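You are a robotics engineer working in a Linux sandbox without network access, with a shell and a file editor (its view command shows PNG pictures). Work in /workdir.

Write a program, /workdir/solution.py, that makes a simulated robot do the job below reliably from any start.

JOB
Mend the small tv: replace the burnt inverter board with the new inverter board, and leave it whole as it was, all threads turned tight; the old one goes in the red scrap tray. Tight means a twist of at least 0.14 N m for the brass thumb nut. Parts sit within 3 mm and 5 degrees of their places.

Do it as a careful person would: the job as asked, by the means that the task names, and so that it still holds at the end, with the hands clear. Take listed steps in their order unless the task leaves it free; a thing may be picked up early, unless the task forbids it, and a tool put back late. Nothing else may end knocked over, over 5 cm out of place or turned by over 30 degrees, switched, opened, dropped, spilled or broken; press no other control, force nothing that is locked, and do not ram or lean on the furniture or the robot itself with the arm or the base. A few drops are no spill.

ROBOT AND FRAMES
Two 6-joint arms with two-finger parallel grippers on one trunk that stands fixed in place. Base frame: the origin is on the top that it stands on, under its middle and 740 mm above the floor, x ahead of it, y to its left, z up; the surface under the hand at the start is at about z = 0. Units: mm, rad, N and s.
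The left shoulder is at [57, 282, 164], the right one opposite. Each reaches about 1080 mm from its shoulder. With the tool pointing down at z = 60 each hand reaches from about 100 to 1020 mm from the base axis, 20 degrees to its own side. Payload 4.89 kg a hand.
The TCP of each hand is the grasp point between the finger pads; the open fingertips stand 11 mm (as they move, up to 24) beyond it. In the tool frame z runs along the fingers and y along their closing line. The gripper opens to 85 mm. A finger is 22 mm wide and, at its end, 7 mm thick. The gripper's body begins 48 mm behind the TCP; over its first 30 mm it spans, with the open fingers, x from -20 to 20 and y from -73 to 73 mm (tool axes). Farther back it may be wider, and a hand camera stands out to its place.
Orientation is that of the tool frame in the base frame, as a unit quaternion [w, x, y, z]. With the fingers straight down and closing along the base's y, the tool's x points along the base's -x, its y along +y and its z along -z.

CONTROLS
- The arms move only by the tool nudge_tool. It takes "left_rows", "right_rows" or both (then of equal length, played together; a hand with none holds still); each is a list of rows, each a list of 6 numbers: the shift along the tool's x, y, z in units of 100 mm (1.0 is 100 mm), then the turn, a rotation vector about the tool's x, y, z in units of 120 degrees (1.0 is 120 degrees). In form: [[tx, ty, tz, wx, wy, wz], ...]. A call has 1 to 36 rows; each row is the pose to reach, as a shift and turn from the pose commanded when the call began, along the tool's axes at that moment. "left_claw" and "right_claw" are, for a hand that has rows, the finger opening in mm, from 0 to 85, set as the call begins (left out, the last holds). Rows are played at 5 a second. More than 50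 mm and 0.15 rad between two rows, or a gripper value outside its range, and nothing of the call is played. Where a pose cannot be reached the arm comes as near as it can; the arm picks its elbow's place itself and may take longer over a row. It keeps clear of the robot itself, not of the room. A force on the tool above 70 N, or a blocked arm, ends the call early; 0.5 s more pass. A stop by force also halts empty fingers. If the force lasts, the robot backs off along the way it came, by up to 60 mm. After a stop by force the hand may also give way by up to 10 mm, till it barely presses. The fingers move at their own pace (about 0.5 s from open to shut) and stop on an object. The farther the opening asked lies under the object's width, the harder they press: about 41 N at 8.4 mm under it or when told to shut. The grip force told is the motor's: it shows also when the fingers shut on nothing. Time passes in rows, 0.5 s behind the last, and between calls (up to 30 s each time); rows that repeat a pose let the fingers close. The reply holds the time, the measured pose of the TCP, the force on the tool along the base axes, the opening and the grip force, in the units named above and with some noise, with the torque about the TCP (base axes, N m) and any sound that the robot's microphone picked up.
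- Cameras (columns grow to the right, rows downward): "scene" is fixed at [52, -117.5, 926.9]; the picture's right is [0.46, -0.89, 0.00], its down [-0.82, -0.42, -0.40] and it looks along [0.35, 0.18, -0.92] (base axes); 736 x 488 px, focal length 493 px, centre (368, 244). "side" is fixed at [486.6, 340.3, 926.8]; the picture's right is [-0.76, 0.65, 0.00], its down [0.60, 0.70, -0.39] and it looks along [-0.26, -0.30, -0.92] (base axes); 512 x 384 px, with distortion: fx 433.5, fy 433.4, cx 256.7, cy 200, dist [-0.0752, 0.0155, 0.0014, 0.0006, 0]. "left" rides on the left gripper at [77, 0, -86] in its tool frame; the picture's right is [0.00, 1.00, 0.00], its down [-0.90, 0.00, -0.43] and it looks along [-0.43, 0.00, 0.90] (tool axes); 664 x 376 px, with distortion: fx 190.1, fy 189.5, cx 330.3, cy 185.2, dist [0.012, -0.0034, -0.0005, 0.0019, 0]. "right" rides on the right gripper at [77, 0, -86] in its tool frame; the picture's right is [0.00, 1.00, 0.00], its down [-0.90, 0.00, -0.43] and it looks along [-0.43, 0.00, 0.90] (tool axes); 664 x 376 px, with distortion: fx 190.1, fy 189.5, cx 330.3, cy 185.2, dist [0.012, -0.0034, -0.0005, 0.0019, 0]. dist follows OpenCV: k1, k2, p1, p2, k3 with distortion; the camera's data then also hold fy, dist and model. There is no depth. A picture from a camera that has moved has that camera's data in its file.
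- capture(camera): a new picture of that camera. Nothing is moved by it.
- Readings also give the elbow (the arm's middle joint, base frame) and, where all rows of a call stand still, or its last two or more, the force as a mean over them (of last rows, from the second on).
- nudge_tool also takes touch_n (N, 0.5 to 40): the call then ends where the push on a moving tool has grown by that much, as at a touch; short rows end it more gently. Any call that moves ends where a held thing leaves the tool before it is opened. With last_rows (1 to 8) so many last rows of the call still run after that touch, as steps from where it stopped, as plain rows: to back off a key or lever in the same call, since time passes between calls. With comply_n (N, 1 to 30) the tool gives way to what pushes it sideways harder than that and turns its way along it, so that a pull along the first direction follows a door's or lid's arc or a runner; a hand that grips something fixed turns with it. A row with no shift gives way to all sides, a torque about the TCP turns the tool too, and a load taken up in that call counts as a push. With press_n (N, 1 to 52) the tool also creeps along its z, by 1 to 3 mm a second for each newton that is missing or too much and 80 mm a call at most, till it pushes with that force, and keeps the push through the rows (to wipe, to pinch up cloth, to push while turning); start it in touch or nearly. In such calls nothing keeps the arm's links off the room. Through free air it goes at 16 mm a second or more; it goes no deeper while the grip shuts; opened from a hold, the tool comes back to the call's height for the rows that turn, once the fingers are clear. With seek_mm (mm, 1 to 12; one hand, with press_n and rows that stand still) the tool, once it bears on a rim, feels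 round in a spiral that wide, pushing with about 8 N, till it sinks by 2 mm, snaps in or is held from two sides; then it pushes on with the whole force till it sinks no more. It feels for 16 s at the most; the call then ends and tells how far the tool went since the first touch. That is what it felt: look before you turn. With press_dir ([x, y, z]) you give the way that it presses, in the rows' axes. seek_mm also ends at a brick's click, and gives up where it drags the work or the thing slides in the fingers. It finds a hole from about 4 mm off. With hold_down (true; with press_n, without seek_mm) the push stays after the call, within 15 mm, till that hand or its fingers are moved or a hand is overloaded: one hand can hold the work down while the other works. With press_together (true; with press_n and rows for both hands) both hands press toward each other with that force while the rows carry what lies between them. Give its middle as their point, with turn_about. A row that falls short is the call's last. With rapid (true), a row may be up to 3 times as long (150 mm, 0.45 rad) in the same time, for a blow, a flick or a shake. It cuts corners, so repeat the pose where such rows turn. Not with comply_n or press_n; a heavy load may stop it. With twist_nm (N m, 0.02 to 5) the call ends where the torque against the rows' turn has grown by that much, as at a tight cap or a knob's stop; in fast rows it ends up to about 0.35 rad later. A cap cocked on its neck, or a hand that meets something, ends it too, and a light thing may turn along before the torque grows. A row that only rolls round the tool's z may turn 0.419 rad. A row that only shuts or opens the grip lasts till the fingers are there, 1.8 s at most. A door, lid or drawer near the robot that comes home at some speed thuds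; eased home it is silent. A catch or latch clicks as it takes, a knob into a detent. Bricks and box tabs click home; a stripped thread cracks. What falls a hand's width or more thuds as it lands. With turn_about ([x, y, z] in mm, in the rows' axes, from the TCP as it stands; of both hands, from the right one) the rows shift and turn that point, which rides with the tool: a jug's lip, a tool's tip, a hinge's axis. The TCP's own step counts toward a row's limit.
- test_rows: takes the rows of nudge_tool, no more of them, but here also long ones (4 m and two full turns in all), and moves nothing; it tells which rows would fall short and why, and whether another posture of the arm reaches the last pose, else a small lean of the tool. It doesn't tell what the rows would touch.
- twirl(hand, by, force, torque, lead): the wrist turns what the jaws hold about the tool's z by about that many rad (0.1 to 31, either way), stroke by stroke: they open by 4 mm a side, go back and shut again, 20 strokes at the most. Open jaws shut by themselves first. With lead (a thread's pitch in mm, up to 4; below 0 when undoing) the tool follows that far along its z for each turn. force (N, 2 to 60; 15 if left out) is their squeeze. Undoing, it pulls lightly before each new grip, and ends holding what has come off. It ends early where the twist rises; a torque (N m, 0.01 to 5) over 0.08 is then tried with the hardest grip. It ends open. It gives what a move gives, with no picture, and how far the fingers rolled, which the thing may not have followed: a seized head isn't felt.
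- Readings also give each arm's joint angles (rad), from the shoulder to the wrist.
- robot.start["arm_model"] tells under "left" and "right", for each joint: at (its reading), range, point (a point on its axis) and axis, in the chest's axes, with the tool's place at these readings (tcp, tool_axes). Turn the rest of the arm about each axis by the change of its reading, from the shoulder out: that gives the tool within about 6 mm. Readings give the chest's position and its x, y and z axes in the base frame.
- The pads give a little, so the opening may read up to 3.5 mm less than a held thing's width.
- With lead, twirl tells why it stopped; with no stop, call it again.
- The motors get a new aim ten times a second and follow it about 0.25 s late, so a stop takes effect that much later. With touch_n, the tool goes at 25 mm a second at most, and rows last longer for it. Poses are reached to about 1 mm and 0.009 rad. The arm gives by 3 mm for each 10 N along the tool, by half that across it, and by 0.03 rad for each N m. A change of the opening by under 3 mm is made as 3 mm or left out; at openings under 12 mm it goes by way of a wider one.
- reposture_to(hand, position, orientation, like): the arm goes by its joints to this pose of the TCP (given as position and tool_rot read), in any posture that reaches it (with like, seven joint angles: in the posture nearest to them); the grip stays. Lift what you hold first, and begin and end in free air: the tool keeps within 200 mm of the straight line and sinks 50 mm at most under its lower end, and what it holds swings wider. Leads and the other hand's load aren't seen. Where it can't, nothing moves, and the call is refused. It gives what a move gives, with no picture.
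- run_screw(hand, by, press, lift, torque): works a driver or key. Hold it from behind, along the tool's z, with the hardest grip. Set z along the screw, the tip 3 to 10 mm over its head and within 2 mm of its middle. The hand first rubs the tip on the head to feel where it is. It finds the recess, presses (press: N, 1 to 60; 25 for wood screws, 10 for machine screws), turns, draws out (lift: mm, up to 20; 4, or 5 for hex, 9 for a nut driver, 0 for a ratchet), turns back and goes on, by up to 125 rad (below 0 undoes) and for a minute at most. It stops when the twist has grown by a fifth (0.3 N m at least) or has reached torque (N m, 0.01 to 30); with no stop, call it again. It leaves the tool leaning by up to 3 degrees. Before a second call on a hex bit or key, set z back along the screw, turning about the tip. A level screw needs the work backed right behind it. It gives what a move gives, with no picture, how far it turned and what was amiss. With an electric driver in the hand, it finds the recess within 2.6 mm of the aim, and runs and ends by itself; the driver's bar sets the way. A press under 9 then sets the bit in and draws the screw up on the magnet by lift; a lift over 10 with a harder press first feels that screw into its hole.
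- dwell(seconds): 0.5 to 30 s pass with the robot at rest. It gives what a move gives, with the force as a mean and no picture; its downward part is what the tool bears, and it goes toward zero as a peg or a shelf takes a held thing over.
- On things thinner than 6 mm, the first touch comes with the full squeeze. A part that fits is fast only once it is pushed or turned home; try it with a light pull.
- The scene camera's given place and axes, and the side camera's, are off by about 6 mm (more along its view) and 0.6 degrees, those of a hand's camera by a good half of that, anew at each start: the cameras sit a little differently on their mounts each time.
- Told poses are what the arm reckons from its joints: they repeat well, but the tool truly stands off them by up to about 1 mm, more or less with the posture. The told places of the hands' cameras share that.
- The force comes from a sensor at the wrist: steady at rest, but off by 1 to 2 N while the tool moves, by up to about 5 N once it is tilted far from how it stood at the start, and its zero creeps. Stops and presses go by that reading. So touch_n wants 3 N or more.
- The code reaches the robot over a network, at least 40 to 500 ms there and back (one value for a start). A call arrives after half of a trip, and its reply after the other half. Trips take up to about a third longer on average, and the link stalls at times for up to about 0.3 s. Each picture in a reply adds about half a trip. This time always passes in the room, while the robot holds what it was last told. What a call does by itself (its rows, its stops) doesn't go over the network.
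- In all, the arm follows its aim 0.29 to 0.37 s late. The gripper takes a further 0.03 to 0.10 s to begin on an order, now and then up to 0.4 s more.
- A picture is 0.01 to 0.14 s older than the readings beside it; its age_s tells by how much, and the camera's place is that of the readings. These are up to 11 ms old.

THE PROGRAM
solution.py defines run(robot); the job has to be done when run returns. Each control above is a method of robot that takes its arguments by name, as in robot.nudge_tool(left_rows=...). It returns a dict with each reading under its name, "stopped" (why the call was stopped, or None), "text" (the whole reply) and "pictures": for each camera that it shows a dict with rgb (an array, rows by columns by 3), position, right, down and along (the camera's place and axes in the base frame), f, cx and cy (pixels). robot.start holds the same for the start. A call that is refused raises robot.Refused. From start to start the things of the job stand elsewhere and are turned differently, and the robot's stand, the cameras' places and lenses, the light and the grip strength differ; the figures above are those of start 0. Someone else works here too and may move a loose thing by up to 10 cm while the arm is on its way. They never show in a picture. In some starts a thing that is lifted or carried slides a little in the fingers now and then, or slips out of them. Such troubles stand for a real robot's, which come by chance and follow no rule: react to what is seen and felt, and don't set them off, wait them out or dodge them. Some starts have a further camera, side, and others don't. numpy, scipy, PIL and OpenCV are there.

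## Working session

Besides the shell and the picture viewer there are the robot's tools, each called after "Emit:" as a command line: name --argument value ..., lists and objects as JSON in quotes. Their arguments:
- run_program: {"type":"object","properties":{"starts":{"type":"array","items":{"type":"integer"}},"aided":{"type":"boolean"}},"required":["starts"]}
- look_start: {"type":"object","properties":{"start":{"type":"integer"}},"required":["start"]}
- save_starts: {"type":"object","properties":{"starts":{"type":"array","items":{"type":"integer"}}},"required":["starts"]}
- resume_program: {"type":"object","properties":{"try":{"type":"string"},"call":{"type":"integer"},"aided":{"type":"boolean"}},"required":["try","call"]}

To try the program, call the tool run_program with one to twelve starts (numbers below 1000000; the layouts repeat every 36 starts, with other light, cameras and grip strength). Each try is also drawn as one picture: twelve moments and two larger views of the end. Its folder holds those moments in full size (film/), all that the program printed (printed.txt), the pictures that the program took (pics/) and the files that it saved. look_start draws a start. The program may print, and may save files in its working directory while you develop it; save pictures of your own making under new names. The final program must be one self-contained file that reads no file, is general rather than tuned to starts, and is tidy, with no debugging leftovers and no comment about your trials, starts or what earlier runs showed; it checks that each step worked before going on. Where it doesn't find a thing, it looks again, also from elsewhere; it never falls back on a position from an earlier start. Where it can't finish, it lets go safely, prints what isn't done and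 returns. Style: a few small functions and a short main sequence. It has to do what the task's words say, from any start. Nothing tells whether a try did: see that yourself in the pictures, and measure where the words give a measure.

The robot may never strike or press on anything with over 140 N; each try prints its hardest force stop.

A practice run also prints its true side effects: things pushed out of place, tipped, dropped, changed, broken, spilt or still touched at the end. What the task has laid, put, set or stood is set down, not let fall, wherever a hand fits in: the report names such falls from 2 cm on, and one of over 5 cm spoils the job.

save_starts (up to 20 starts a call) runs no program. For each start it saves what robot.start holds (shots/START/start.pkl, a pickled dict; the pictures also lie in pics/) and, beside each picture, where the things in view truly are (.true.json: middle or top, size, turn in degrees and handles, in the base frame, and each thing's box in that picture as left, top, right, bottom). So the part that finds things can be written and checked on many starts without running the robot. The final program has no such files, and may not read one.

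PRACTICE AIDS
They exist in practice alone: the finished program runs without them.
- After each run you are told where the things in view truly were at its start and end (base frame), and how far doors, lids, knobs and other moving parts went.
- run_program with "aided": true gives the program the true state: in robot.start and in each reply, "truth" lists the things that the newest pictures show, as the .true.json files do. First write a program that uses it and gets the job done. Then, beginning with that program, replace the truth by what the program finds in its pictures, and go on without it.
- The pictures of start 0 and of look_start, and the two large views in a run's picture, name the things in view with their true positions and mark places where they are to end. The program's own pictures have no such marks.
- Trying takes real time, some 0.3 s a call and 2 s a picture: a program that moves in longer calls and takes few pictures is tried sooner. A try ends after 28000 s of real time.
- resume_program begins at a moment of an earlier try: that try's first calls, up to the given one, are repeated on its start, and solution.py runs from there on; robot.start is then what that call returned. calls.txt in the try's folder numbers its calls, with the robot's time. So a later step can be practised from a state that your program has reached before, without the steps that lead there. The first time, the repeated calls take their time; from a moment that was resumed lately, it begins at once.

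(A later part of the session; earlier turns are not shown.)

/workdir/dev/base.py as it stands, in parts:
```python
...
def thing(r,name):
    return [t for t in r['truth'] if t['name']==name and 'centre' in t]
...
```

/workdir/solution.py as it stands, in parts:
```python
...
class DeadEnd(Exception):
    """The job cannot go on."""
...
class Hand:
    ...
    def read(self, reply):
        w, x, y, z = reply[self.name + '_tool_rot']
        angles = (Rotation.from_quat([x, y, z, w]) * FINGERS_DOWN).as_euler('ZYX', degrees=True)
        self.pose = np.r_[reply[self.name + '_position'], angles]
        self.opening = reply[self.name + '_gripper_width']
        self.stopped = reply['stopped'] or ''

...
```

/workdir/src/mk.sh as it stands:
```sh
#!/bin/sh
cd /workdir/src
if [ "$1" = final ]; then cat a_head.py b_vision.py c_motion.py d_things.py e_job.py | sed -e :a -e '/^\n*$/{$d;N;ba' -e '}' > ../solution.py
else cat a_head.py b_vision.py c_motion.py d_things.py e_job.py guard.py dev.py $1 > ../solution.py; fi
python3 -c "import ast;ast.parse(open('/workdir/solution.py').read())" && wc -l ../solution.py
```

```bash
cd /workdir/src && cat c_motion.py d_things.py
```

```text
# ---------------------------------------------------------------- moving

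ARM_AXIS = np.array([60.0, 420.0])  # the left arm swings about this upright
ARM_OFFSET = 127                    # its hand stands this far to the side of its plane
INNER_LANE = 275                    # nearest to the upright that the hand can go at any yaw
POST = np.array([10.0, 0.0])        # the robot's post, between its arms
POST_BERTH, BASE_BERTH = 135, 200   # at these distances a carried plate clears the post and the arm's base
NARROW_SWING = 20
WRIST_RANGE = 160
SHUT_FINGERTIPS = 24                # how far they stand beyond the TCP
HOVER = 108                         # at this height what the hand carries clears the TV
OVER_ALL = 330                      # at this height the hand clears the leaflet
FINGERS_DOWN = Rotation.from_euler('y', 180, degrees=True)


def polar(p):
    """Bearing and distance from the left arm's upright."""
    x, y = p[:2] - ARM_AXIS
    return np.degrees(np.arctan2(y, x)), np.hypot(x, y)


def neutral_yaw(p):
    """The left hand's yaw at this place with its wrist in the middle of its range."""
    bearing, distance = polar(p)
    return bearing + np.degrees(np.arcsin(ARM_OFFSET / max(distance, 2 * ARM_OFFSET)))


def wrist(p):
    return wrap(p[3] - neutral_yaw(p))


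def above(p):
    return at_height(p, max(HOVER, p[2]))


def kept_off(upright, berth, poses):
    """The poses, pushed out to this distance from an upright if they are nearer."""
    away = poses[..., :2] - upright
    away *= np.maximum(1, berth / np.linalg.norm(away, axis=-1, keepdims=True))
    return np.concatenate([upright + away, poses[..., 2:]], axis=-1)


def way_down(target, slant=np.zeros(6), spare=0):
    """The hand's way down to a target: clear of the arm's base, which overhangs, and at last at this slant."""
    near = target + pose(*attitude(slant).apply((0, 0, 26)))
    out = kept_off(ARM_AXIS, BASE_BERTH, near)
    return [above(out) + pose(z=spare), out, near, target]


def route(a, b):
    """Waypoints of the left hand. It leans only where it has to, makes wide swings close to its base,
    clear of the leaflet, and goes round the post."""
    start, end = (np.array([*polar(p), p[2], wrist(p), *p[4:]]) for p in (a, b))
    lean = np.clip(0, *np.sort([a[4:], b[4:]], axis=0))
    swing = abs(end[0] - start[0]) - NARROW_SWING
    lane = max(INNER_LANE, min(start[1], end[1]) - 8 * swing)

    def leaving(p):
        out = max(p[1], INNER_LANE) if swing > 0 or abs(p[4:] - lean).max() > 5 else p[1]
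        return [p, np.r_[p[0], out, p[2:]], *(np.r_[p[0], r, p[2:4], lean] for r in (out, lane if swing > 0 else out))]

    corners = leaving(start) + leaving(end)[::-1]
    path = np.vstack([np.linspace(p, q, 10) for p, q in zip(corners, corners[1:])])
    bearing = np.radians(path[:, 0])
    path[:, :2] = ARM_AXIS + path[:, 1:2] * np.c_[np.cos(bearing), np.sin(bearing)]
    path[:, 3] += [neutral_yaw(p) for p in path]
    path[1:-1] = kept_off(POST, POST_BERTH, path[1:-1])
    return path


def spaced(path, step, turn):
    """Poses along the path, at most step mm and turn degrees apart, without its first."""
    path = np.array(path)
    path[:, 3] = np.unwrap(path[:, 3], period=360)
    change = np.diff(path, axis=0)
    turn /= 1 + abs(path[:, 4]).max() / 120  # yaw and roll add up once the hand is pitched
    effort = np.maximum(np.linalg.norm(change[:, :3], axis=1) / step, np.linalg.norm(change[:, 3:], axis=1) / turn)
    marks = np.r_[0, np.cumsum(effort + 1e-6)]
    wanted = np.linspace(0, marks[-1], int(marks[-1]) + 2)[1:]
    return np.array([np.interp(wanted, marks, column) for column in path.T]).T


class Hand:
    """One arm. It keeps both the pose that is measured and the aim from which rows count."""

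    def __init__(self, robot, name):
        self.robot, self.name = robot, name
        self.mount = np.zeros(6)
        self.load = 0  # the width of what it holds
        self.read(robot.start)
        self.aim = self.pose

    def read(self, reply):
        w, x, y, z = reply[self.name + '_tool_rot']
        angles = (Rotation.from_quat([x, y, z, w]) * FINGERS_DOWN).as_euler('ZYX', degrees=True)
        self.pose = np.r_[reply[self.name + '_position'], angles]
        self.opening = reply[self.name + '_gripper_width']
        self.stopped = reply['stopped'] or ''

    def rows(self, path):
        to_tool = (attitude(self.aim) * FINGERS_DOWN).inv()
        rows, turn = [], np.zeros(3)
        for p in path:
            short = (to_tool * attitude(p) * FINGERS_DOWN).as_rotvec(degrees=True)
            long = short * (1 - 360 / max(np.linalg.norm(short), 1e-9))
            turn = min(short, long, key=lambda option: np.linalg.norm(option - turn))
            rows.append([*(to_tool.apply(p[:3] - self.aim[:3]) / 100).tolist(), *(turn / 120).tolist()])
        return rows

    def nudge(self, path, opening=None, **options):
        """Play these poses as rows; true if the last was reached."""
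        if opening is not None:
            options[self.name + '_claw'] = opening
        reply = self.robot.nudge_tool(**{self.name + '_rows': self.rows(path)}, **options)
        self.read(reply)
        reached = not self.stopped and 'out of reach' not in reply['text']
        if reached:
            error = self.pose - path[-1]
            self.aim = path[-1] + 0.25 * np.r_[error[:3], wrap(error[3:])]
        elif "row's line" in self.stopped:
            self.aim = min(spaced([self.aim, *path], 0.2, 8), key=lambda p: apart(p, self.pose))
        else:
            self.aim = self.pose
        if self.load and (self.opening < self.load - 4 or 'left the tool' in self.stopped):
            self.load = 0
            raise Trouble('a part slipped out of the fingers')
        return reached

    def follow(self, path, step=45, **options):
        path = spaced([self.aim, *path], step, 8)
        return all(self.nudge(path[first:first + 36], **options) for first in range(0, len(path), 36))

    def go(self, path, **options):
        """Follow a path gently with a load, and by feel when empty and low; true if its end was reached."""
        if not self.load and path[:, 2].min() < OVER_ALL:
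            options['touch_n'] = 10
        return self.follow(path, 15 if self.load else 45, **options)

    def travel(self, target, dip=None, **options):
        """Go to a target, on the way lower by what dip gives for each point of the route if the arm can."""
        path = route(self.aim, target)
        if dip:
            low = path.copy()
            low[2:-2, 2] -= dip(path[2:-2, :3])
            path = low if self.can_follow(low) else path
        if not self.go(path, **options):
            raise Trouble(f'the {self.name} hand did not get where it was sent: {self.stopped or "out of reach"}')

    def rise(self):
        self.follow([above(self.aim)], 15)

    def feel(self, z):
        """Move straight down to this height, or until something resists."""
        self.follow([at_height(self.aim, z)], 4, touch_n=5)

    def can_follow(self, path, *then):
        rows = self.rows([*spaced(path, 85, 40), *then])
        try:
            return 'fall short' not in self.robot.test_rows(**{self.name + '_rows': rows})['text']
        except self.robot.Refused:
            return False

    def can_reach(self, target):
        """Whether the hand can travel to above the target and come down to it."""
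        top, out, near, _ = way_down(target)
        descent = [*np.linspace(top, out, 4)[1:], *np.linspace(near, target, 3)]
        return abs(wrist(target)) < WRIST_RANGE and self.can_follow(route(self.aim, top), *descent)

    def set_opening(self, opening):
        self.load = 0
        self.nudge([self.aim], opening)

    def grip(self, width):
        """Close on something of this width; true if it is there."""
        self.set_opening(max(width - 10, 0))
        self.load = width if abs(self.opening - width) < 4 else 0
        return self.load > 0

    def twirl(self, **options):
        """Turn a nut; gives the angle that the fingers rolled."""
        reply = self.robot.twirl(hand=self.name, **options)
        self.read(reply)
        self.aim = self.pose
        return abs(reply['fingers rolled'])

    def look(self):
        view = View(self.robot.capture(camera=self.name)['pictures'][self.name], self.mount)
        view.hide_fingers(self.pose[:3], self.opening)
        return view


# ---------------------------------------------------------------- the things

STUD = 52                                 # from the middle of the stack to each stud
WORKSPACE, WORKSPAN = pose(220, 50), 480  # the middle of what the left hand can reach, and how far it spreads

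# How a plate may come to lie, and the first guesses around a rough pose from which a fit begins.
STANCES = [pose(z=z, pitch=pitch, roll=roll) for z in (0, 18, 36, 54) for pitch in range(-24, 25, 12)
           for roll in range(-40, 41, 20) if z + 10 > 1.05 * abs(pitch) + 0.42 * abs(roll)]
SHIFTS = [pose(x, yaw=yaw) for x in (0, -3, 3) for yaw in (0, 180)]


def cuboid(x0, x1, y0, y1, z0, z1):
    return np.array(list(itertools.product((x0, x1), (y0, y1), (z0, z1))), float)


@dataclass
class Grasp:
    hand: np.ndarray  # the hand's pose in the thing's frame
    width: float
    opening: float
    way: tuple = ()   # alike for grasps that put the fingertips at the same places

    def fingertips(self):
        across = [side * (self.opening / 2 + thickness) for side in (1, -1) for thickness in (0, 7)]
        return placed(self.hand, np.array(list(itertools.product((-11, 0, 11), across, [-21]))))


def grasps(*ways):
    """Upright grasps first, then leaning ones whose fingertips are as low. A way is x, y, z, yaw, width, opening."""
    options = []
    for lean, way, flip in itertools.product((0, 20, 35, 48), ways, (0, 180)):
        c, s = np.cos(np.radians(lean)), np.sin(np.radians(lean))
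        hand = compose(pose(*way[:3], way[3] + flip), pose(16 * s, 0, 23 * (c - 1) + 11 * s, pitch=lean))
        options.append(Grasp(hand, *way[4:], way))
    return tuple(options)


@dataclass(eq=False)
class Thing:
    """A thing's frame has its origin at the height of its underside."""
    name: str
    shape: np.ndarray        # the edges that it is known by
    extent: np.ndarray       # the corners of a box around it
    symmetry: float = 360    # the turn after which it looks the same
    grasps: tuple = ()       # the first is the one to mount it with
    seat: np.ndarray = None  # its pose in the TV's frame when mounted
    pose: np.ndarray = None
    sure: bool = True        # false from the time that fingers go for it until it is seen again
    toppled: int = 0         # degrees by which it lies turned over
    twin: 'Thing' = None     # what it could be mistaken for
    tried: Counter = field(default_factory=Counter)  # ways of grasping it since it was last set down

    def corners(self):
        return placed(self.pose, self.extent)

    def gap(self, points):
        """Level distance of the points from the thing."""
        local = placed(inverse(pose(*self.pose[:4])), points)[..., :2]
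        return np.linalg.norm(local - np.clip(local, self.extent[0, :2], self.extent[-1, :2]), axis=-1)

    def guesses(self, rough):
        """First guesses around the rough poses, but for those where its twin lies."""
        taken = [] if self.twin is None or self.twin.pose is None else [self.twin.pose]
        return [compose(p, shift) for p in rough if all(apart(p, q) > 18 for q in taken) for shift in SHIFTS]

    def seen_as_before(self, views, span):
        """Its pose in the best of the views if it lies within span of where it was, in the same stance."""
        around, found = WORKSPACE if self.pose is None else self.pose, []
        for view in views:
            rough = [around, *search(self.shape, view, around, span, [around * (0, 0, 1, 0, 1, 1)])]
            seen = best_fit(self.shape, [view], self.guesses(rough), (20, 20, 8, 8))
            if seen is not None and abs(seen[2] - around[2]) < 15:
                found.append((agreement(self.shape, view, seen),
                              fit(self.shape, [view], [at_height(seen, around[2])], (20, 20, 0, 8))))
        return max(found, key=lambda entry: entry[0], default=(0, None))[1]

    def glimpsed(self, views, around, span):
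        """The pose that all the views agree on if it lies within span of a place, in any stance."""
        slack = (20, 20, 15, 10, 10, 10)
        found = [best_fit(self.shape, [view], self.guesses(search(self.shape, view, around, span, STANCES, 8)), slack)
                 for view in views]
        return best_fit(self.shape, views, self.guesses(p for p in found if p is not None), slack)

    def examined(self, views, rough):
        """Its pose by close views from several sides."""
        return self.glimpsed(views, rough, 40)

    def seen_in_hand(self, view, expected):
        """Its pose in the fingers, where it may have slid and tipped."""
        for pitch in (0, -8, 8, -16, 16):
            starts = [compose(expected, pose(x, pitch=pitch)) + pose(z=z)
                      for x in (0, -3, 3) for z in (0, 3, -3, -6, -9)]
            seen = best_fit(self.shape, [view], starts, (5, 5, 3, 3, 3))
            if seen is not None:
                return seen
        return expected


def television():
    """Its frame stands midway between the studs; it is known by its blue and its orange board."""
    boards = np.vstack([box(-139.8, -10.2, 62.7, 132.5, 35.1, BLUE), box(19.7, 139.6, 62.9, 132.9, 34.9, WARM)])
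    return Thing('TV', boards, cuboid(-170, 170, -55, 155, 0, 30))


def scrap_tray():
    return Thing('scrap tray', box(-95, 95, -60, 60, 23, RED, wall=8), cuboid(-95, 95, -60, 60, 0, 25), 180)


def inverter(burnt):
    """Its connector lies towards +x, as the label in the TV asks. It is held by its transformer or,
    if that is out of reach, by the parts at one end."""
    edges = [box(-61.7, 61.7, -24.65, 24.65, 1.2, OLIVE if burnt else GREEN),
             box(27, 36, -12, 12, 8, LIGHT),
             *(ring(x, 0, 3, 1.2, ANY) for x in (-STUD, STUD)),
             *(ring(-31, y, 3.5, 12.5, LIGHT if burnt else ANY) for y in (-8, 8))]
    if not burnt:
        edges.append(box(-16.1, 16.1, -9.3, 9.3, 12.7, WARM, wall=8))
    middle = grasps((0, 0, 26.3, 0, 26, 40), (0, 0, 26.3, 90, 32, 37))
    ends = grasps((32, 0, 26.3, 0, 24, 38), (-31, 0, 26.3, 0, 23, 38))
    return Thing('burnt board' if burnt else 'new board', np.vstack(edges), cuboid(-62, 62, -25, 25, 0, 15), 360,
                 middle + ends, pose(z=37))


def insulating_frame():
    """It is held across its sides or, where these are not free, by one side or one end."""
    edges = [box(-62, 62, -25, 25, 15, ANY, wall=15), box(-42, 42, -21, 21, 15, ANY),
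             *(ring(x, 0, 3.2, 15, DARK) for x in (-STUD, STUD))]
    ways = [*((x, 0, 22.8, 0, 50, 59) for x in (0, -35, 35)), *((0, y, 27, 0, 4, 18) for y in (-23, 23)),
            *((x, 0, 26, 90, 20, 30) for x in (-STUD, STUD))]
    return Thing('insulating frame', np.vstack(edges), cuboid(-62, 62, -25, 25, 0, 15), 180,
                 grasps(*ways), pose(z=38.6))


def steel_cover():
    """It is held by the tabs in the middle of its sides, or by one of them."""
    edges = [box(-62, 62, -25, 25, 1.2, ANY), *(ring(x, 0, 3.2, 1.2, ANY) for x in (-STUD, STUD)),
             *(box(x - 1.2, x + 1.2, y - 6.45, y + 6.45, 1.2, DARK) for x in range(-30, 31, 6) for y in (-10, 10))]
    ways = [(0, 0, 22.3, 0, 50, 59), *((0, y, 26, 0, 1, 16) for y in (-24.4, 24.4)),
            *((x, 0, 22.3, 0, 50, 59) for x in (-15, 15))]
    return Thing('steel cover', np.vstack(edges), cuboid(-62, 62, -25, 25, 0, 11), 180, grasps(*ways), pose(z=53.6))


# A thumb nut is a knurled disc on a collar. Each is a radius and two heights from the middle of the disc.
KNURL, COLLAR = (11.1, -4.5, 4.5), (5.5, -8.5, -4.5)
NUT_MIDDLE = {0: 8.5, 90: 11.1, 180: 4.5}  # its height above what the nut lies on, by how far that has toppled
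NUT_RIM, NUT_HOLE = ring(0, 0, 11.3, 12.8, WARM, wall=3), ring(0, 0, 2.5, 12.8, DARK)
NUT_GRASPS = grasps(*((x, y, 25.7, yaw, 22, 33) for x, y, yaw in [
    (0, 0, 0), (0, 0, 90), (-6, 0, 0), (6, 0, 0), (0, -6, 90), (0, 6, 90), (0, 0, 45), (0, 0, -45)]))
RIM_GRASPS = grasps(*((x, 0, 27, 0, 22, 31) for x in (0, -7, 7)), *((-2, y, 27, 90, 13, 23) for y in (0, -7, 7)))


def quarter_turn(toppled, lean, hold):
    """The grasps in which a toppled nut is taken at this lean, and set down leaning the other way."""
    return [Grasp(compose(pose(z=NUT_MIDDLE[stance], pitch=pitch), hold), 22, 33)
            for stance, pitch in ((toppled, lean), (toppled - 90, -41))]


# The nut is held so near to the fingers' ends that their corners stay off the table. From its rim, it
# settles upright after half of a quarter turn.
QUARTER_TURNS = {180: [quarter_turn(180, 41, pose(-6.8, 0, 21.8))],
                 90: [quarter_turn(90, 0, pose(3, 0, 18.5, yaw)) for yaw in (0, 180)]}


def brass(view, around, span, step):
    """On a level grid around a place: its points, how brassy they look, and whether their colour tells."""
    xs, ys = around[:2, None] + np.arange(-span, span, step)
    colours, seen = view.from_above(xs, ys, around[2])
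    red, green, blue = np.moveaxis(np.log(np.maximum(colours, 0) + 6), -1, 0)
    share = np.clip((green - blue - 0.5) / 0.4, 0, 1) * np.clip((0.32 - abs(red - green - 0.2)) / 0.08, 0, 1)
    points = np.stack(np.broadcast_arrays(xs[None], ys[:, None], around[2]), -1)
    return points, share * seen, seen & ((colours[..., 0] < 240) | (share > 0.5))


def silhouette(middle, blur, eye, points):
    """How far a nut with this middle, grown by some blur, covers each of the points as seen from the eye."""
    eye, points = placed(inverse(middle), eye), placed(inverse(middle), points.reshape(-1, 3))
    rays, cover = points - eye, 0
    nearest = -(rays[:, :2] @ eye[:2]) / (rays[:, :2] ** 2).sum(1)
    for radius, *heights in np.array([KNURL, COLLAR]) + (blur, -blur, blur):
        ends = np.sort((np.array(heights)[:, None] - eye[2]) / rays[:, 2], axis=0)
        passing = np.linalg.norm(eye[:2] + np.clip(nearest, *ends)[:, None] * rays[:, :2], axis=1)
        cover = np.maximum(cover, np.clip(0.5 + (radius - passing) / 2, 0, 1))
    return cover


def outlined_middle(views, rough):
    """The pose of a nut's middle with which its silhouettes cover the brass near a rough place, or None."""
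    patches = [(view.picture['position'], *brass(view, rough, 22, 1)) for view in views]

    def misfit(p):
        miss = np.concatenate([(silhouette(pose(*p[:5]), p[5], eye, points) - share.ravel()) * told.ravel()
                               for eye, points, share, told in patches])
        return miss * np.where(miss > 0, 0.6, 1)

    starts = [(0, 5), *((yaw, pitch) for pitch in (40, 88) for yaw in range(0, 360, 60))]
    best = min((least_squares(misfit, np.r_[rough[:3], start, 0], x_scale=(1, 1, 1, 10, 10, 1), max_nfev=15)
                for start in starts), key=lambda result: result.cost)
    covered = 2 * best.cost < 0.25 * sum(share.sum() for _, _, share, _ in patches) and abs(best.x[5]) < 2.5
    return pose(*best.x[:5]) if covered else None


def collar_up(views, at):
    """Whether the hole of a nut at this pose stands above its rim, as it does when the nut is upside down."""
    rim = fit(NUT_RIM, views, [at] * len(views), (3, 3, 3))
    return fit(NUT_HOLE, views, [rim] * len(views), (0, 0, 5))[2] > rim[2] + 1.1


def heading(p):
    """The direction in which a pose's upright leans."""
    x, y, _ = attitude(p).apply((0, 0, 1))
    return np.degrees(np.arctan2(y, x))


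class Nut(Thing):
    """Once it has toppled, its pose is that of the spot under it, with the collar towards -x if it is on its rim."""

    def __init__(self, x):
        super().__init__('thumb nut', np.vstack([NUT_RIM, NUT_HOLE]), cuboid(-12, 12, -12, 12, 0, 13), 1,
                         NUT_GRASPS, pose(x, 0, 54.8))

    def topple(self, angle):
        self.toppled = angle
        self.symmetry, self.grasps = (360, RIM_GRASPS) if angle == 90 else (1, NUT_GRASPS)

    def seen_as_before(self, views, span):
        seen = None if self.toppled else super().seen_as_before(views, span)
        return None if seen is None or collar_up(views, seen) else seen

    def glimpsed(self, views, around, span):
        """The middle of the best blob of brass."""
        blobs = []
        for z in range(5, 70, 8):
            points, shares, _ = zip(*(brass(view, at_height(around, z), span, 2) for view in views))
            blob = np.subtract(*(cv2.GaussianBlur(np.mean(shares, 0), (0, 0), sigma) for sigma in (3, 7)))
            blobs.append((blob.max(), pose(*points[0].reshape(-1, 3)[blob.argmax()])))
        strength, middle = max(blobs, key=lambda entry: entry[0])
        return middle if strength > 0.15 else None

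    def examined(self, views, rough):
        """Its pose by its silhouettes in close views, from which it also learns how far it has toppled."""
        rough = self.glimpsed(views, rough, 90) if len(views) > 1 else None
        middle = None if rough is None else outlined_middle(views, rough)
        if middle is None:
            return None
        slanted = middle if tilt(middle) < 90 else compose(middle, pose(roll=180))
        starts = [compose(p, pose(z=-NUT_MIDDLE[0])) for p in (pose(*middle[:3]), slanted)]
        seen = best_fit(self.shape, views, starts, (5, 5, 5, 0, 15, 15))
        if seen is not None and tilt(seen) < 60 and not collar_up(views, seen):
            self.topple(0)
            if tilt(seen) > 12:
                return pose(*seen[:3], heading(seen), tilt(seen))
            return fit(self.shape, views, starts[:1] * len(views), (5, 5, 5))
        self.topple(90 if tilt(slanted) > 55 else 180)
        return pose(*middle[:2], middle[2] - NUT_MIDDLE[self.toppled], heading(middle))

    def seen_in_hand(self, view, expected):
        """Its pose in the fingers. Only a clear slide downwards can be told from this one view."""
        edges = np.vstack([ring(0, 0, 11.1, 12.8, WARM, wall=9), NUT_HOLE])
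        starts = [] if self.toppled else [expected - pose(z=z) for z in (0, 3, 6, 9)]
        seen = best_fit(edges, [view], starts, (0.5, 0.5, 4))
        return seen if seen is not None and seen[2] < expected[2] - 2.3 else expected
```

```bash
cd /workdir/src && cat e_job.py
```

```text
# ---------------------------------------------------------------- finding

LOOKOUTS = (pose(330, 300, 400), pose(250, 0, 380, -60), pose(130, 120, 380, -170), pose(330, 300, 400, 140))
RIGHT_HAND_REST = pose(255, -158, 680, 30)
TV_TRANSFORMER = cuboid(70, 100, 87, 113, 35, 55)


class Table:
    """A map of where the table is bare, but for the things of the job."""
    XS, YS = np.arange(-200., 900, 10), np.arange(-600., 900, 10)

    def __init__(self, views, things):
        points = np.stack(np.broadcast_arrays(self.XS[None], self.YS[:, None], 0), -1)
        known = np.min([thing.gap(points.reshape(-1, 3)) for thing in things], axis=0).reshape(points.shape[:2]) < 40
        bare = known | (np.linalg.norm(points[..., :2] - ARM_AXIS, axis=-1) < 240)
        middle = np.linalg.norm(points - WORKSPACE[:3], axis=-1) < 280
        for view in views:
            colours, seen = view.from_above(self.XS, self.YS, 0)
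            tint = cv2.blur(np.diff(np.log(np.maximum(colours, 0) + 10), axis=-1), (3, 3))
            bare |= seen & (abs(tint - np.median(tint[seen & middle & ~known], 0)) < 0.05).all(-1)
        bare = cv2.morphologyEx(np.uint8(bare), cv2.MORPH_CLOSE, np.ones((3, 3)))
        self.distances = 10 * cv2.distanceTransform(bare, cv2.DIST_L2, 5)

    def room(self, points):
        """How far rows of points are from the leaflet, the table's edge and all else that is unknown."""
        cells = np.float32((points[..., :2] - (self.XS[0], self.YS[0])) / 10)
        return cv2.remap(self.distances, cells, None, cv2.INTER_LINEAR)

    def safe_spots(self):
        """Points with room all along the hand's way to them from the inner lane."""
        bearings, distances = np.radians(np.arange(-110, 30, 1.5)), np.arange(INNER_LANE + 15, 830, 15.)
        spots = ARM_AXIS + distances[None, :, None] * np.c_[np.cos(bearings), np.sin(bearings)][:, None]
        free = np.minimum.accumulate(self.room(spots), axis=1) > 105
        return np.c_[spots[free], np.zeros(free.sum())]


class Scene:
    """The left hand, the things, and what is known of where they are."""

    def __init__(self, robot):
        self.robot, self.hand = robot, Hand(robot, 'left')
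        self.tv, self.tray, self.old, self.new = television(), scrap_tray(), inverter(True), inverter(False)
        self.frame, self.cover, self.nuts = insulating_frame(), steel_cover(), [Nut(-STUD), Nut(STUD)]
        self.things = [self.tv, self.tray, self.old, self.new, self.frame, self.cover, *self.nuts]
        for a, b in (self.nuts, (self.old, self.new)):
            a.twin, b.twin = b, a
        self.held = self.grasp = self.table = None
        self.spots = np.zeros((0, 3))

    def others(self, thing):
        return [other for other in self.things if other is not thing]

    def under(self, p):
        """The TV or the tray, if this pose is over one of them."""
        return next((support for support in (self.tv, self.tray) if support.gap(p[:3]) == 0), None)

    def on_tv(self, thing):
        if thing.pose is None or thing is self.held:
            return False
        return thing.pose[2] > 22 and self.tv.gap(thing.pose[:3]) == 0

    def mounted(self, thing):
        """Whether it is at its seat or, if a nut, anywhere on its stud."""
        p = compose(inverse(compose(self.tv.pose, thing.seat)), thing.pose)
        upright_over_it = np.hypot(*p[:2]) < 3 and tilt(p) < 5 and not thing.toppled
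        return upright_over_it and (-4 < p[2] < 12 if thing in self.nuts else abs(p[2]) < 4 and abs(p[3]) < 5)

    def note(self, thing, seen):
        """Take a measured pose, if there is one, as the thing's. What lies on the TV has moved with it."""
        if seen is None:
            return False
        if thing.pose is not None and not (thing in self.nuts and tilt(seen) > 1):
            turned = wrap(seen[3] - (self.tv if thing in self.nuts else thing).pose[3])
            seen = compose(seen, pose(yaw=-thing.symmetry * round(turned / thing.symmetry)))
        if thing is self.tv:
            for rider in list(filter(self.on_tv, self.things)):
                rider.pose = compose(seen, compose(inverse(thing.pose), rider.pose))
        thing.pose, thing.sure = seen, True
        return True

    def look(self):
        """A view from the hand. What it holds is measured in it and then left out of it."""
        view, thing = self.hand.look(), self.held
        if thing:
            thing.pose = thing.seen_in_hand(view, compose(self.hand.pose, inverse(self.grasp.hand)))
            self.grasp = replace(self.grasp, hand=compose(inverse(thing.pose), self.hand.pose))
            view.hide(thing.corners())
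        return view

    def views_from(self, lookouts):
        for lookout in lookouts:
            if self.hand.can_reach(lookout):
                if self.hand.go(route(self.hand.aim, lookout), opening=None if self.held else 85):
                    yield self.look()

    def views_around(self, p, z, turns):
        """Views from over a place, or from as near to it as is safe, facing several ways."""
        over = pose(*min(self.spots, key=lambda spot: apart(spot, p), default=p)[:2], z)
        return self.views_from(over + pose(yaw=neutral_yaw(over) + turn) for turn in turns)

    def without_lookalikes(self, thing, view):
        """The view without what else has the colour of a nut, if one is sought."""
        if thing in self.nuts:
            view.hide(placed(self.tv.pose, TV_TRANSFORMER))
            for other in [thing.twin] if self.mounted(self.new) else [thing.twin, self.new]:
                view.hide(other.corners())
        return view

    def sweep(self, thing):
        """Views in which to seek a thing, each with the middle and the span of the search: near, then far."""
        for z, turns in () if thing.pose is None else ((170, (0, 120, -120)), (230, (-60, 60, 150))):
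            for view in self.views_around(thing.pose, z, turns):
                yield view, thing.pose, z
        for view in self.views_from(LOOKOUTS):
            yield view, WORKSPACE, WORKSPAN
        yield View(self.robot.capture(camera='scene')['pictures']['scene'], np.zeros(6)), WORKSPACE, WORKSPAN

    def find(self, thing):
        """Look for a thing from one place after another. A part may lie anyhow, so it is then seen from all sides."""
        for turn, (view, around, span) in zip(itertools.cycle((0, 30, -30)), self.sweep(thing)):
            if thing.grasps:
                seen = thing.glimpsed([self.without_lookalikes(thing, view)], around, span)
                if seen is not None:
                    close = self.views_around(seen, max(HOVER, seen[2] + 85), np.array([0, 120, -120]) + turn)
                    seen = thing.examined([self.without_lookalikes(thing, each) for each in close], seen)
            else:
                seen = thing.seen_as_before([view], span)
            if self.note(thing, seen):
                return
        raise DeadEnd(f'the {thing.name} is nowhere to be seen')

    def unmoved(self, thing, view):
        """Measure a thing anew; true if it lies about as it did."""
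        before, toppled = thing.pose, thing.toppled
        if not self.note(thing, thing.seen_as_before([view], 130)):
            self.find(thing)
        return apart(before, thing.pose) < 12 and abs(wrap(before[3] - thing.pose[3])) < 8 and thing.toppled == toppled

    def calibrate(self):
        """Find the camera mount with which views of the TV from all sides agree; true if they do."""
        tv, views, starts = self.tv, [], []
        for view in itertools.chain(self.views_around(tv.pose, 200, [135]),
                                    self.views_around(tv.pose, 130, (135, 45, -45, -135)),
                                    self.views_from([above(tv.pose)])):
            seen = best_fit(tv.shape, [view], search(tv.shape, view, tv.pose, 40, [pose()]), (20, 20, 15, 8))
            if seen is not None:
                views.append(view)
                starts.append(seen)
        if len(views) > 3:
            starts[0] = at_height(starts[0], 0)
            seen = fit(tv.shape, views, starts, (30, 30, 0, 10, 0, 0, 5, 5, 8, .5, .5, .5), (4, 4, 3, 2, 2))
            if min(agreement(tv.shape, view, seen) for view in views) > AGREED:
                return self.note(tv, seen)
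        self.hand.mount[:] = 0
        self.find(tv)
        return False

    def prepare(self):
        """Move the right arm aside, find the things, measure the camera's mount and map the bare table."""
        right = Hand(self.robot, 'right')
        for hand, p in ((self.hand, at_height(self.hand.aim, 420)), (right, at_height(right.aim, 450)),
                        (self.hand, LOOKOUTS[0]), (right, RIGHT_HAND_REST)):
            if not hand.follow([p]):
                raise DeadEnd(f'the {hand.name} hand cannot get clear')
        views = list(self.views_from(LOOKOUTS))
        if not self.note(self.tv, self.tv.seen_as_before(views, WORKSPAN)):
            self.find(self.tv)
        if not any(self.calibrate() for _ in range(3)):
            raise DeadEnd('the hand camera cannot be matched to the TV')
        for part in (self.old, self.frame, self.cover, *self.nuts):
            part.pose = compose(self.tv.pose, part.seat)
        for thing in (self.tray, self.new):
            if not self.note(thing, thing.seen_as_before(views, WORKSPAN)):
                self.find(thing)
        self.table = Table(views, self.things)
        self.spots = self.table.safe_spots()


# ---------------------------------------------------------------- handling

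PITCH, THREAD = 0.8, 4.8  # of the studs, and how far a nut runs down on them
SEATED = 2.7              # a part that stands higher than this above its seat is not on the studs


def approach(at, grasp):
    """The hand's way down to a thing at this pose."""
    return way_down(compose(at, grasp.hand), slant=at, spare=tilt(at))


class Bench(Scene):
    """The work. A place is a function that gives the poses at which a thing may be set down there."""

    def aside(self, thing):
        """A nut waits on the chassis beside its stud, a plate on bare table as little as can be across the TV."""
        if thing in self.nuts:
            options = [compose(self.tv.pose, pose(np.sign(thing.seat[0]) * 90, 10, 30.5, yaw)) for yaw in (0, 180)]
            return sorted(options, key=lambda p: abs(wrist(p) - wrist(self.hand.aim)))
        across = np.mean([self.tv.gap(way) == 0 for way in np.linspace(thing.pose[:3], self.spots, 12)], axis=0)
        spots = self.spots[np.argsort(np.linalg.norm(self.spots - thing.pose[:3], axis=1) * (1 + 2 * across))]
        options = []
        for turn in (0, 90, -90):
            yaws = np.array([neutral_yaw(p) for p in spots]) + turn
            half = 35 * np.c_[np.cos(np.radians(yaws)), np.sin(np.radians(yaws)), 0 * yaws]
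            gaps = np.min([other.gap(spots + side * half) for other in self.others(thing) for side in (-1, 0, 1)], 0)
            options += [(i, pose(*spots[i], yaws[i])) for i in np.flatnonzero(gaps > 55)[:40:13]]
        return [p for _, p in sorted(options, key=lambda option: option[0])]

    def in_tray(self, thing):
        shifts = itertools.product((0, 18, -18), (0, 22, -22), (0, 180))
        return [compose(self.tray.pose, pose(x, y, 4, yaw)) for x, y, yaw in shifts]

    def on_studs(self, thing):
        return [compose(self.tv.pose, thing.seat + pose(z=THREAD if thing in self.nuts else 0))]

    def target(self, thing, grasp, place):
        """The first pose of the place at which the hand can set the thing down in this grasp."""
        return next((p for p in place(thing) if self.hand.can_reach(compose(p, grasp.hand))), None)

    def crowded(self, thing, grasp):
        """Whether the fingertips would come down on another thing."""
        tips = placed(thing.pose, grasp.fingertips())
        hits = [(other.gap(tips) < 1) & (tips[:, 2] < other.corners()[:, 2].max()) for other in self.others(thing)]
        return np.any(hits) and not self.mounted(thing)

    def choose_grasp(self, thing, place):
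        """A grasp that serves for the place or, failing that, for shifting the thing to a better spot."""
        options = [(grasp, place) for grasp in (thing.grasps[:1] if place == self.on_studs else thing.grasps)]
        options += [(grasp, self.aside) for grasp in thing.grasps]
        options.sort(key=lambda option: 2 * thing.tried[option[0].way] + self.crowded(thing, option[0]))
        for grasp, aim in options:
            if self.hand.can_reach(compose(thing.pose, grasp.hand)) and self.target(thing, grasp, aim) is not None:
                return grasp, aim
        raise DeadEnd(f'the {thing.name} is out of reach')

    def come_down_on(self, thing, grasp):
        """Lower the open fingers around a thing, after a fresh look at it; gives how far they stay short."""
        self.hand.travel(approach(thing.pose, grasp)[0], opening=grasp.opening)
        guide = self.tv if self.mounted(thing) else thing
        if not thing.toppled and not self.unmoved(guide, self.look()):
            raise Trouble(f'the {guide.name} was not where it had been')
        way = approach(thing.pose, grasp)
        self.hand.travel(way[0], opening=grasp.opening)
        thing.sure = False
        self.hand.follow(way[1:], 4, touch_n=5)
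        short = apart(self.hand.aim, way[-1])
        if short > 4.5 + tilt(thing.pose) / 5:
            thing.tried[grasp.way] += 1
            raise Trouble(f'the fingers met something above the {thing.name}')
        return short

    def pick(self, thing, grasp):
        short = self.come_down_on(thing, grasp)
        if thing in self.nuts and self.mounted(thing):
            self.unscrew(thing)
        if self.hand.grip(grasp.width):
            self.held, self.grasp = thing, replace(grasp, hand=grasp.hand + pose(z=short))
            way = way_down(self.hand.aim, spare=tilt(thing.pose))
            if self.hand.follow(way[::-1], 4, touch_n=12):
                return
            self.hand.feel(way[-1][2])
            self.release()
        thing.tried[grasp.way] += 1
        raise Trouble(f'the {thing.name} did not come up with the fingers')

    def hover(self, thing, place):
        """Carry the held thing, low where the TV allows, to above its place; gives its pose there."""
        for _ in range(3):
            target = self.target(thing, self.grasp, place)
            if target is None:
                break
            self.hand.travel(above(compose(target, self.grasp.hand)), dip=lambda way: 42 * (self.tv.gap(way) > 110))
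            view, support = self.look(), self.under(target)
            if support is None:
                return target
            target = compose(inverse(support.pose), target)
            if self.unmoved(support, view):
                return compose(support.pose, target)
        raise Trouble(f'no place for the {thing.name} is in reach')

    def lower(self, target):
        """Lower the held thing until it rests; gives how far it then is above the target. If that is
        early, it may have slid in the fingers on the way."""
        z = compose(target, self.grasp.hand)[2]
        self.hand.feel(z - 8)
        if self.hand.pose[2] > z + SEATED:
            self.look()
        self.held.pose = compose(self.hand.pose, inverse(self.grasp.hand))
        return self.held.pose[2] - target[2]

    def put(self, thing, place):
        """Set the held thing down at its place, feeling for the studs if it stands on them."""
        target = self.hover(thing, place)
        self.hand.travel(above(compose(target, self.grasp.hand)))
        height = self.lower(target)
        if place == self.on_studs and height > SEATED:
            self.hand.nudge([self.hand.aim] * 3, press_n=6, seek_mm=3)
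            height = self.lower(target)
        if not -6 < height < (SEATED if place == self.on_studs else 10):
            self.spots = self.spots[(np.linalg.norm(self.spots - target[:3], axis=1) > 70) | (target[2] > 0)]
            raise Trouble(f'the {thing.name} did not come to rest at its place')
        thing.pose = pose(*thing.pose[:2], target[2], thing.pose[3])
        self.release()
        self.hand.rise()
        if not self.lies_at(thing, target) or place == self.on_studs and not self.mounted(thing):
            thing.tried[self.grasp.way] += 1
            raise Trouble(f'the {thing.name} did not stay at its place')
        thing.tried.clear()

    def lies_at(self, thing, target):
        """Look whether a thing lies where it was set down, and what it was set on has stayed under it."""
        view, support = self.look(), self.under(target)
        steady = support is None or self.unmoved(support, view)
        if not self.note(thing, thing.seen_as_before([view], 20)):
            self.find(thing)
        return steady and apart(thing.pose, target) < 15

    def release(self):
        self.hand.set_opening(self.grasp.opening + max(self.hand.opening - self.grasp.width, 0))
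        self.held = None

    def bring(self, thing, place):
        """Move a thing to a place, by way of another spot if no grasp serves for both."""
        for _ in range(3):
            grasp, aim = self.choose_grasp(thing, place)
            self.pick(thing, grasp)
            self.put(thing, aim)
            if aim == place:
                return
        raise Trouble(f'no grasp on the {thing.name} serves for its place')

    def recover(self, thing):
        """After trouble: get clear, look for what may have moved, and set down what is still held."""
        if not self.hand.load:
            if self.held:
                thing.pose, self.held = compose(self.hand.pose, inverse(self.grasp.hand)), None
            self.hand.set_opening(min(self.hand.opening + 8, 85))
        self.hand.rise()
        self.note(self.tv, self.tv.seen_as_before([self.look()], 130))
        if self.held:
            self.put(thing, self.aside)
        elif not thing.sure:
            before = thing.pose
            self.find(thing)
            if np.linalg.norm(before[:2] - thing.pose[:2]) > 30:
                thing.tried.clear()

    def persist(self, thing, step, *args):
        """Do a step with a thing, recovering from any trouble and trying again."""
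        for attempt in range(16):
            try:
                if attempt:
                    self.recover(thing)
                return step(thing, *args)
            except (Trouble, self.robot.Refused) as trouble:
                reason = str(trouble)
        raise DeadEnd(reason)

    def can_lean(self, nut, hand, margin=0):
        """Whether the hand has room and reach to hold a nut in this leaning pose."""
        axis = placed(hand, np.outer(np.linspace(-30, 330, 10), (0, 0, 1)))
        gap = min(other.gap(axis[:7]).min() for other in self.others(nut))
        room = min(self.table.room(axis[None]).min() - 45, gap - 30, polar(axis[-1])[1] - INNER_LANE)
        return room > margin and self.hand.can_reach(hand)

    def room_for(self, grasp):
        """The place on open table at which a nut can be held in this leaning grasp."""
        def place(nut):
            for spot in sorted(self.spots[::3], key=lambda spot: apart(spot, nut.pose)):
                options = (pose(*spot, neutral_yaw(spot) + turn) for turn in range(-150, 151, 30))
                yield from (p for p in options if self.can_lean(nut, compose(p, grasp.hand), 12))
        return place

    def turn_up(self, nut):
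        """Give a toppled nut a quarter turn or, if there is no room for that, bring it to where there is."""
        yaws = range(0, 360, 360 if nut.toppled == 90 else 15)
        for yaw, (take, leave) in itertools.product(yaws, QUARTER_TURNS[nut.toppled]):
            if self.can_lean(nut, compose(nut.pose + pose(yaw=yaw), take.hand)):
                nut.pose = at_height(nut.pose + pose(yaw=yaw), 0)
                self.pick(nut, take)
                nut.topple(nut.toppled - 90)
                self.grasp = leave
                return self.put(nut, self.room_for(leave))
        self.spots = self.spots[np.linalg.norm(self.spots - nut.pose[:3], axis=1) > 30]
        self.bring(nut, self.room_for(take))

    def twirl(self, nut, z, **options):
        """Centre the open fingers on a nut at this height and turn it; gives the angle that they rolled."""
        self.hand.follow([pose(*nut.pose[:2], z, self.hand.aim[3])], 4, touch_n=5)
        return self.hand.twirl(**options)

    def unscrew(self, nut):
        for _ in range(6):
            self.twirl(nut, self.hand.aim[2], by=-20, lead=-PITCH, force=35)
            if 'come off' in self.hand.stopped or 'nothing' in self.hand.stopped:
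                return
        raise Trouble('a thumb nut does not come off')

    def tighten(self, nut):
        """Run a nut down from the top of its thread until the twist is well above what counts as tight."""
        grasp, rolled = Grasp(pose(z=27.2), 22, 33), 0
        nut.pose, = self.on_studs(nut)
        self.come_down_on(nut, grasp)
        for torque in (0.25, 0.25, 0.25, 0.25, 0.21, 0.18):
            z = nut.seat[2] + grasp.hand[2] + max(THREAD - PITCH * rolled / (2 * np.pi), 0)
            rolled += self.twirl(nut, z, by=16, lead=PITCH, force=25, torque=torque)
            if 'nothing' in self.hand.stopped or 'twist' in self.hand.stopped:
                break
        if 'twist' not in self.hand.stopped:
            raise Trouble('a thumb nut does not get tight')
        self.hand.rise()

    def is_down(self, nut):
        """Touch the nut with shut fingers; true if it is as low as when it clamps the cover."""
        top = nut.seat[2] + nut.extent[-1, 2] + SHUT_FINGERTIPS
        self.hand.set_opening(0)
        self.hand.feel(top - 5)
        height = self.hand.pose[2] - top
        self.hand.rise()
        return abs(height) < 2.8

    def fasten(self, nut):
        for _ in range(6):
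            if nut.toppled:
                self.turn_up(nut)
        if nut.toppled:
            raise Trouble('a thumb nut does not stay upright')
        if not self.mounted(nut):
            self.bring(nut, self.on_studs)
        self.tighten(nut)
        if not self.is_down(nut):
            self.bring(nut, self.aside)
            raise Trouble('a thumb nut does not run down')
        nut.pose, nut.sure = compose(self.tv.pose, nut.seat), True

    def get_clear(self):
        """Set down anything that is still held, and lift the hand away."""
        if self.hand.load:
            with contextlib.suppress(Trouble):
                self.hand.feel(0)
            self.release()
        self.hand.follow([at_height(self.hand.aim, max(self.hand.aim[2], 250))], 15)


def steps(bench):
    """What is to be done, in words and as a call."""
    def step(words, thing, work, *args):
        return words.format(thing.name), functools.partial(bench.persist, thing, work, *args)

    return [('finding the things', bench.prepare),
            *(step('taking off the {}', part, bench.bring, bench.aside)
              for part in (*bench.nuts, bench.cover, bench.frame)),
            step('putting the {} in the tray', bench.old, bench.bring, bench.in_tray),
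            *(step('mounting the {}', part, bench.bring, bench.on_studs)
              for part in (bench.new, bench.frame, bench.cover)),
            *(step('fastening a {}', nut, bench.fasten) for nut in bench.nuts)]


def run(robot):
    bench = Bench(robot)
    todo = steps(bench)
    try:
        while todo:
            todo[0][1]()
            todo.pop(0)
        print('The TV is mended.')
    except (DeadEnd, Trouble, robot.Refused) as trouble:
        print(f'Stopped: {trouble}. Not done: {"; ".join(words for words, _ in todo)}.')
    finally:
        bench.get_clear()
```

```bash
cd /workdir/src && python3 - <<'E'
s=open('e_job.py').read()
s=s.replace("raise DeadEnd(f'the {thing.name} is nowhere to be seen')","raise DeadEnd(f'the {thing.name} cannot be found the right way up')")
open('e_job.py','w').write(s)
E
./mk.sh final; awk 'length>120' ../solution.py; grep -n -i -E "truth|open\(|start [0-9]|debug|imwrite|pickle" ../solution.py; tail -5 ../solution.py
```

```text
1167 ../solution.py
        print('The TV is mended.')
    except (DeadEnd, Trouble, robot.Refused) as trouble:
        print(f'Stopped: {trouble}. Not done: {"; ".join(words for words, _ in todo)}.')
    finally:
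        bench.get_clear()
```

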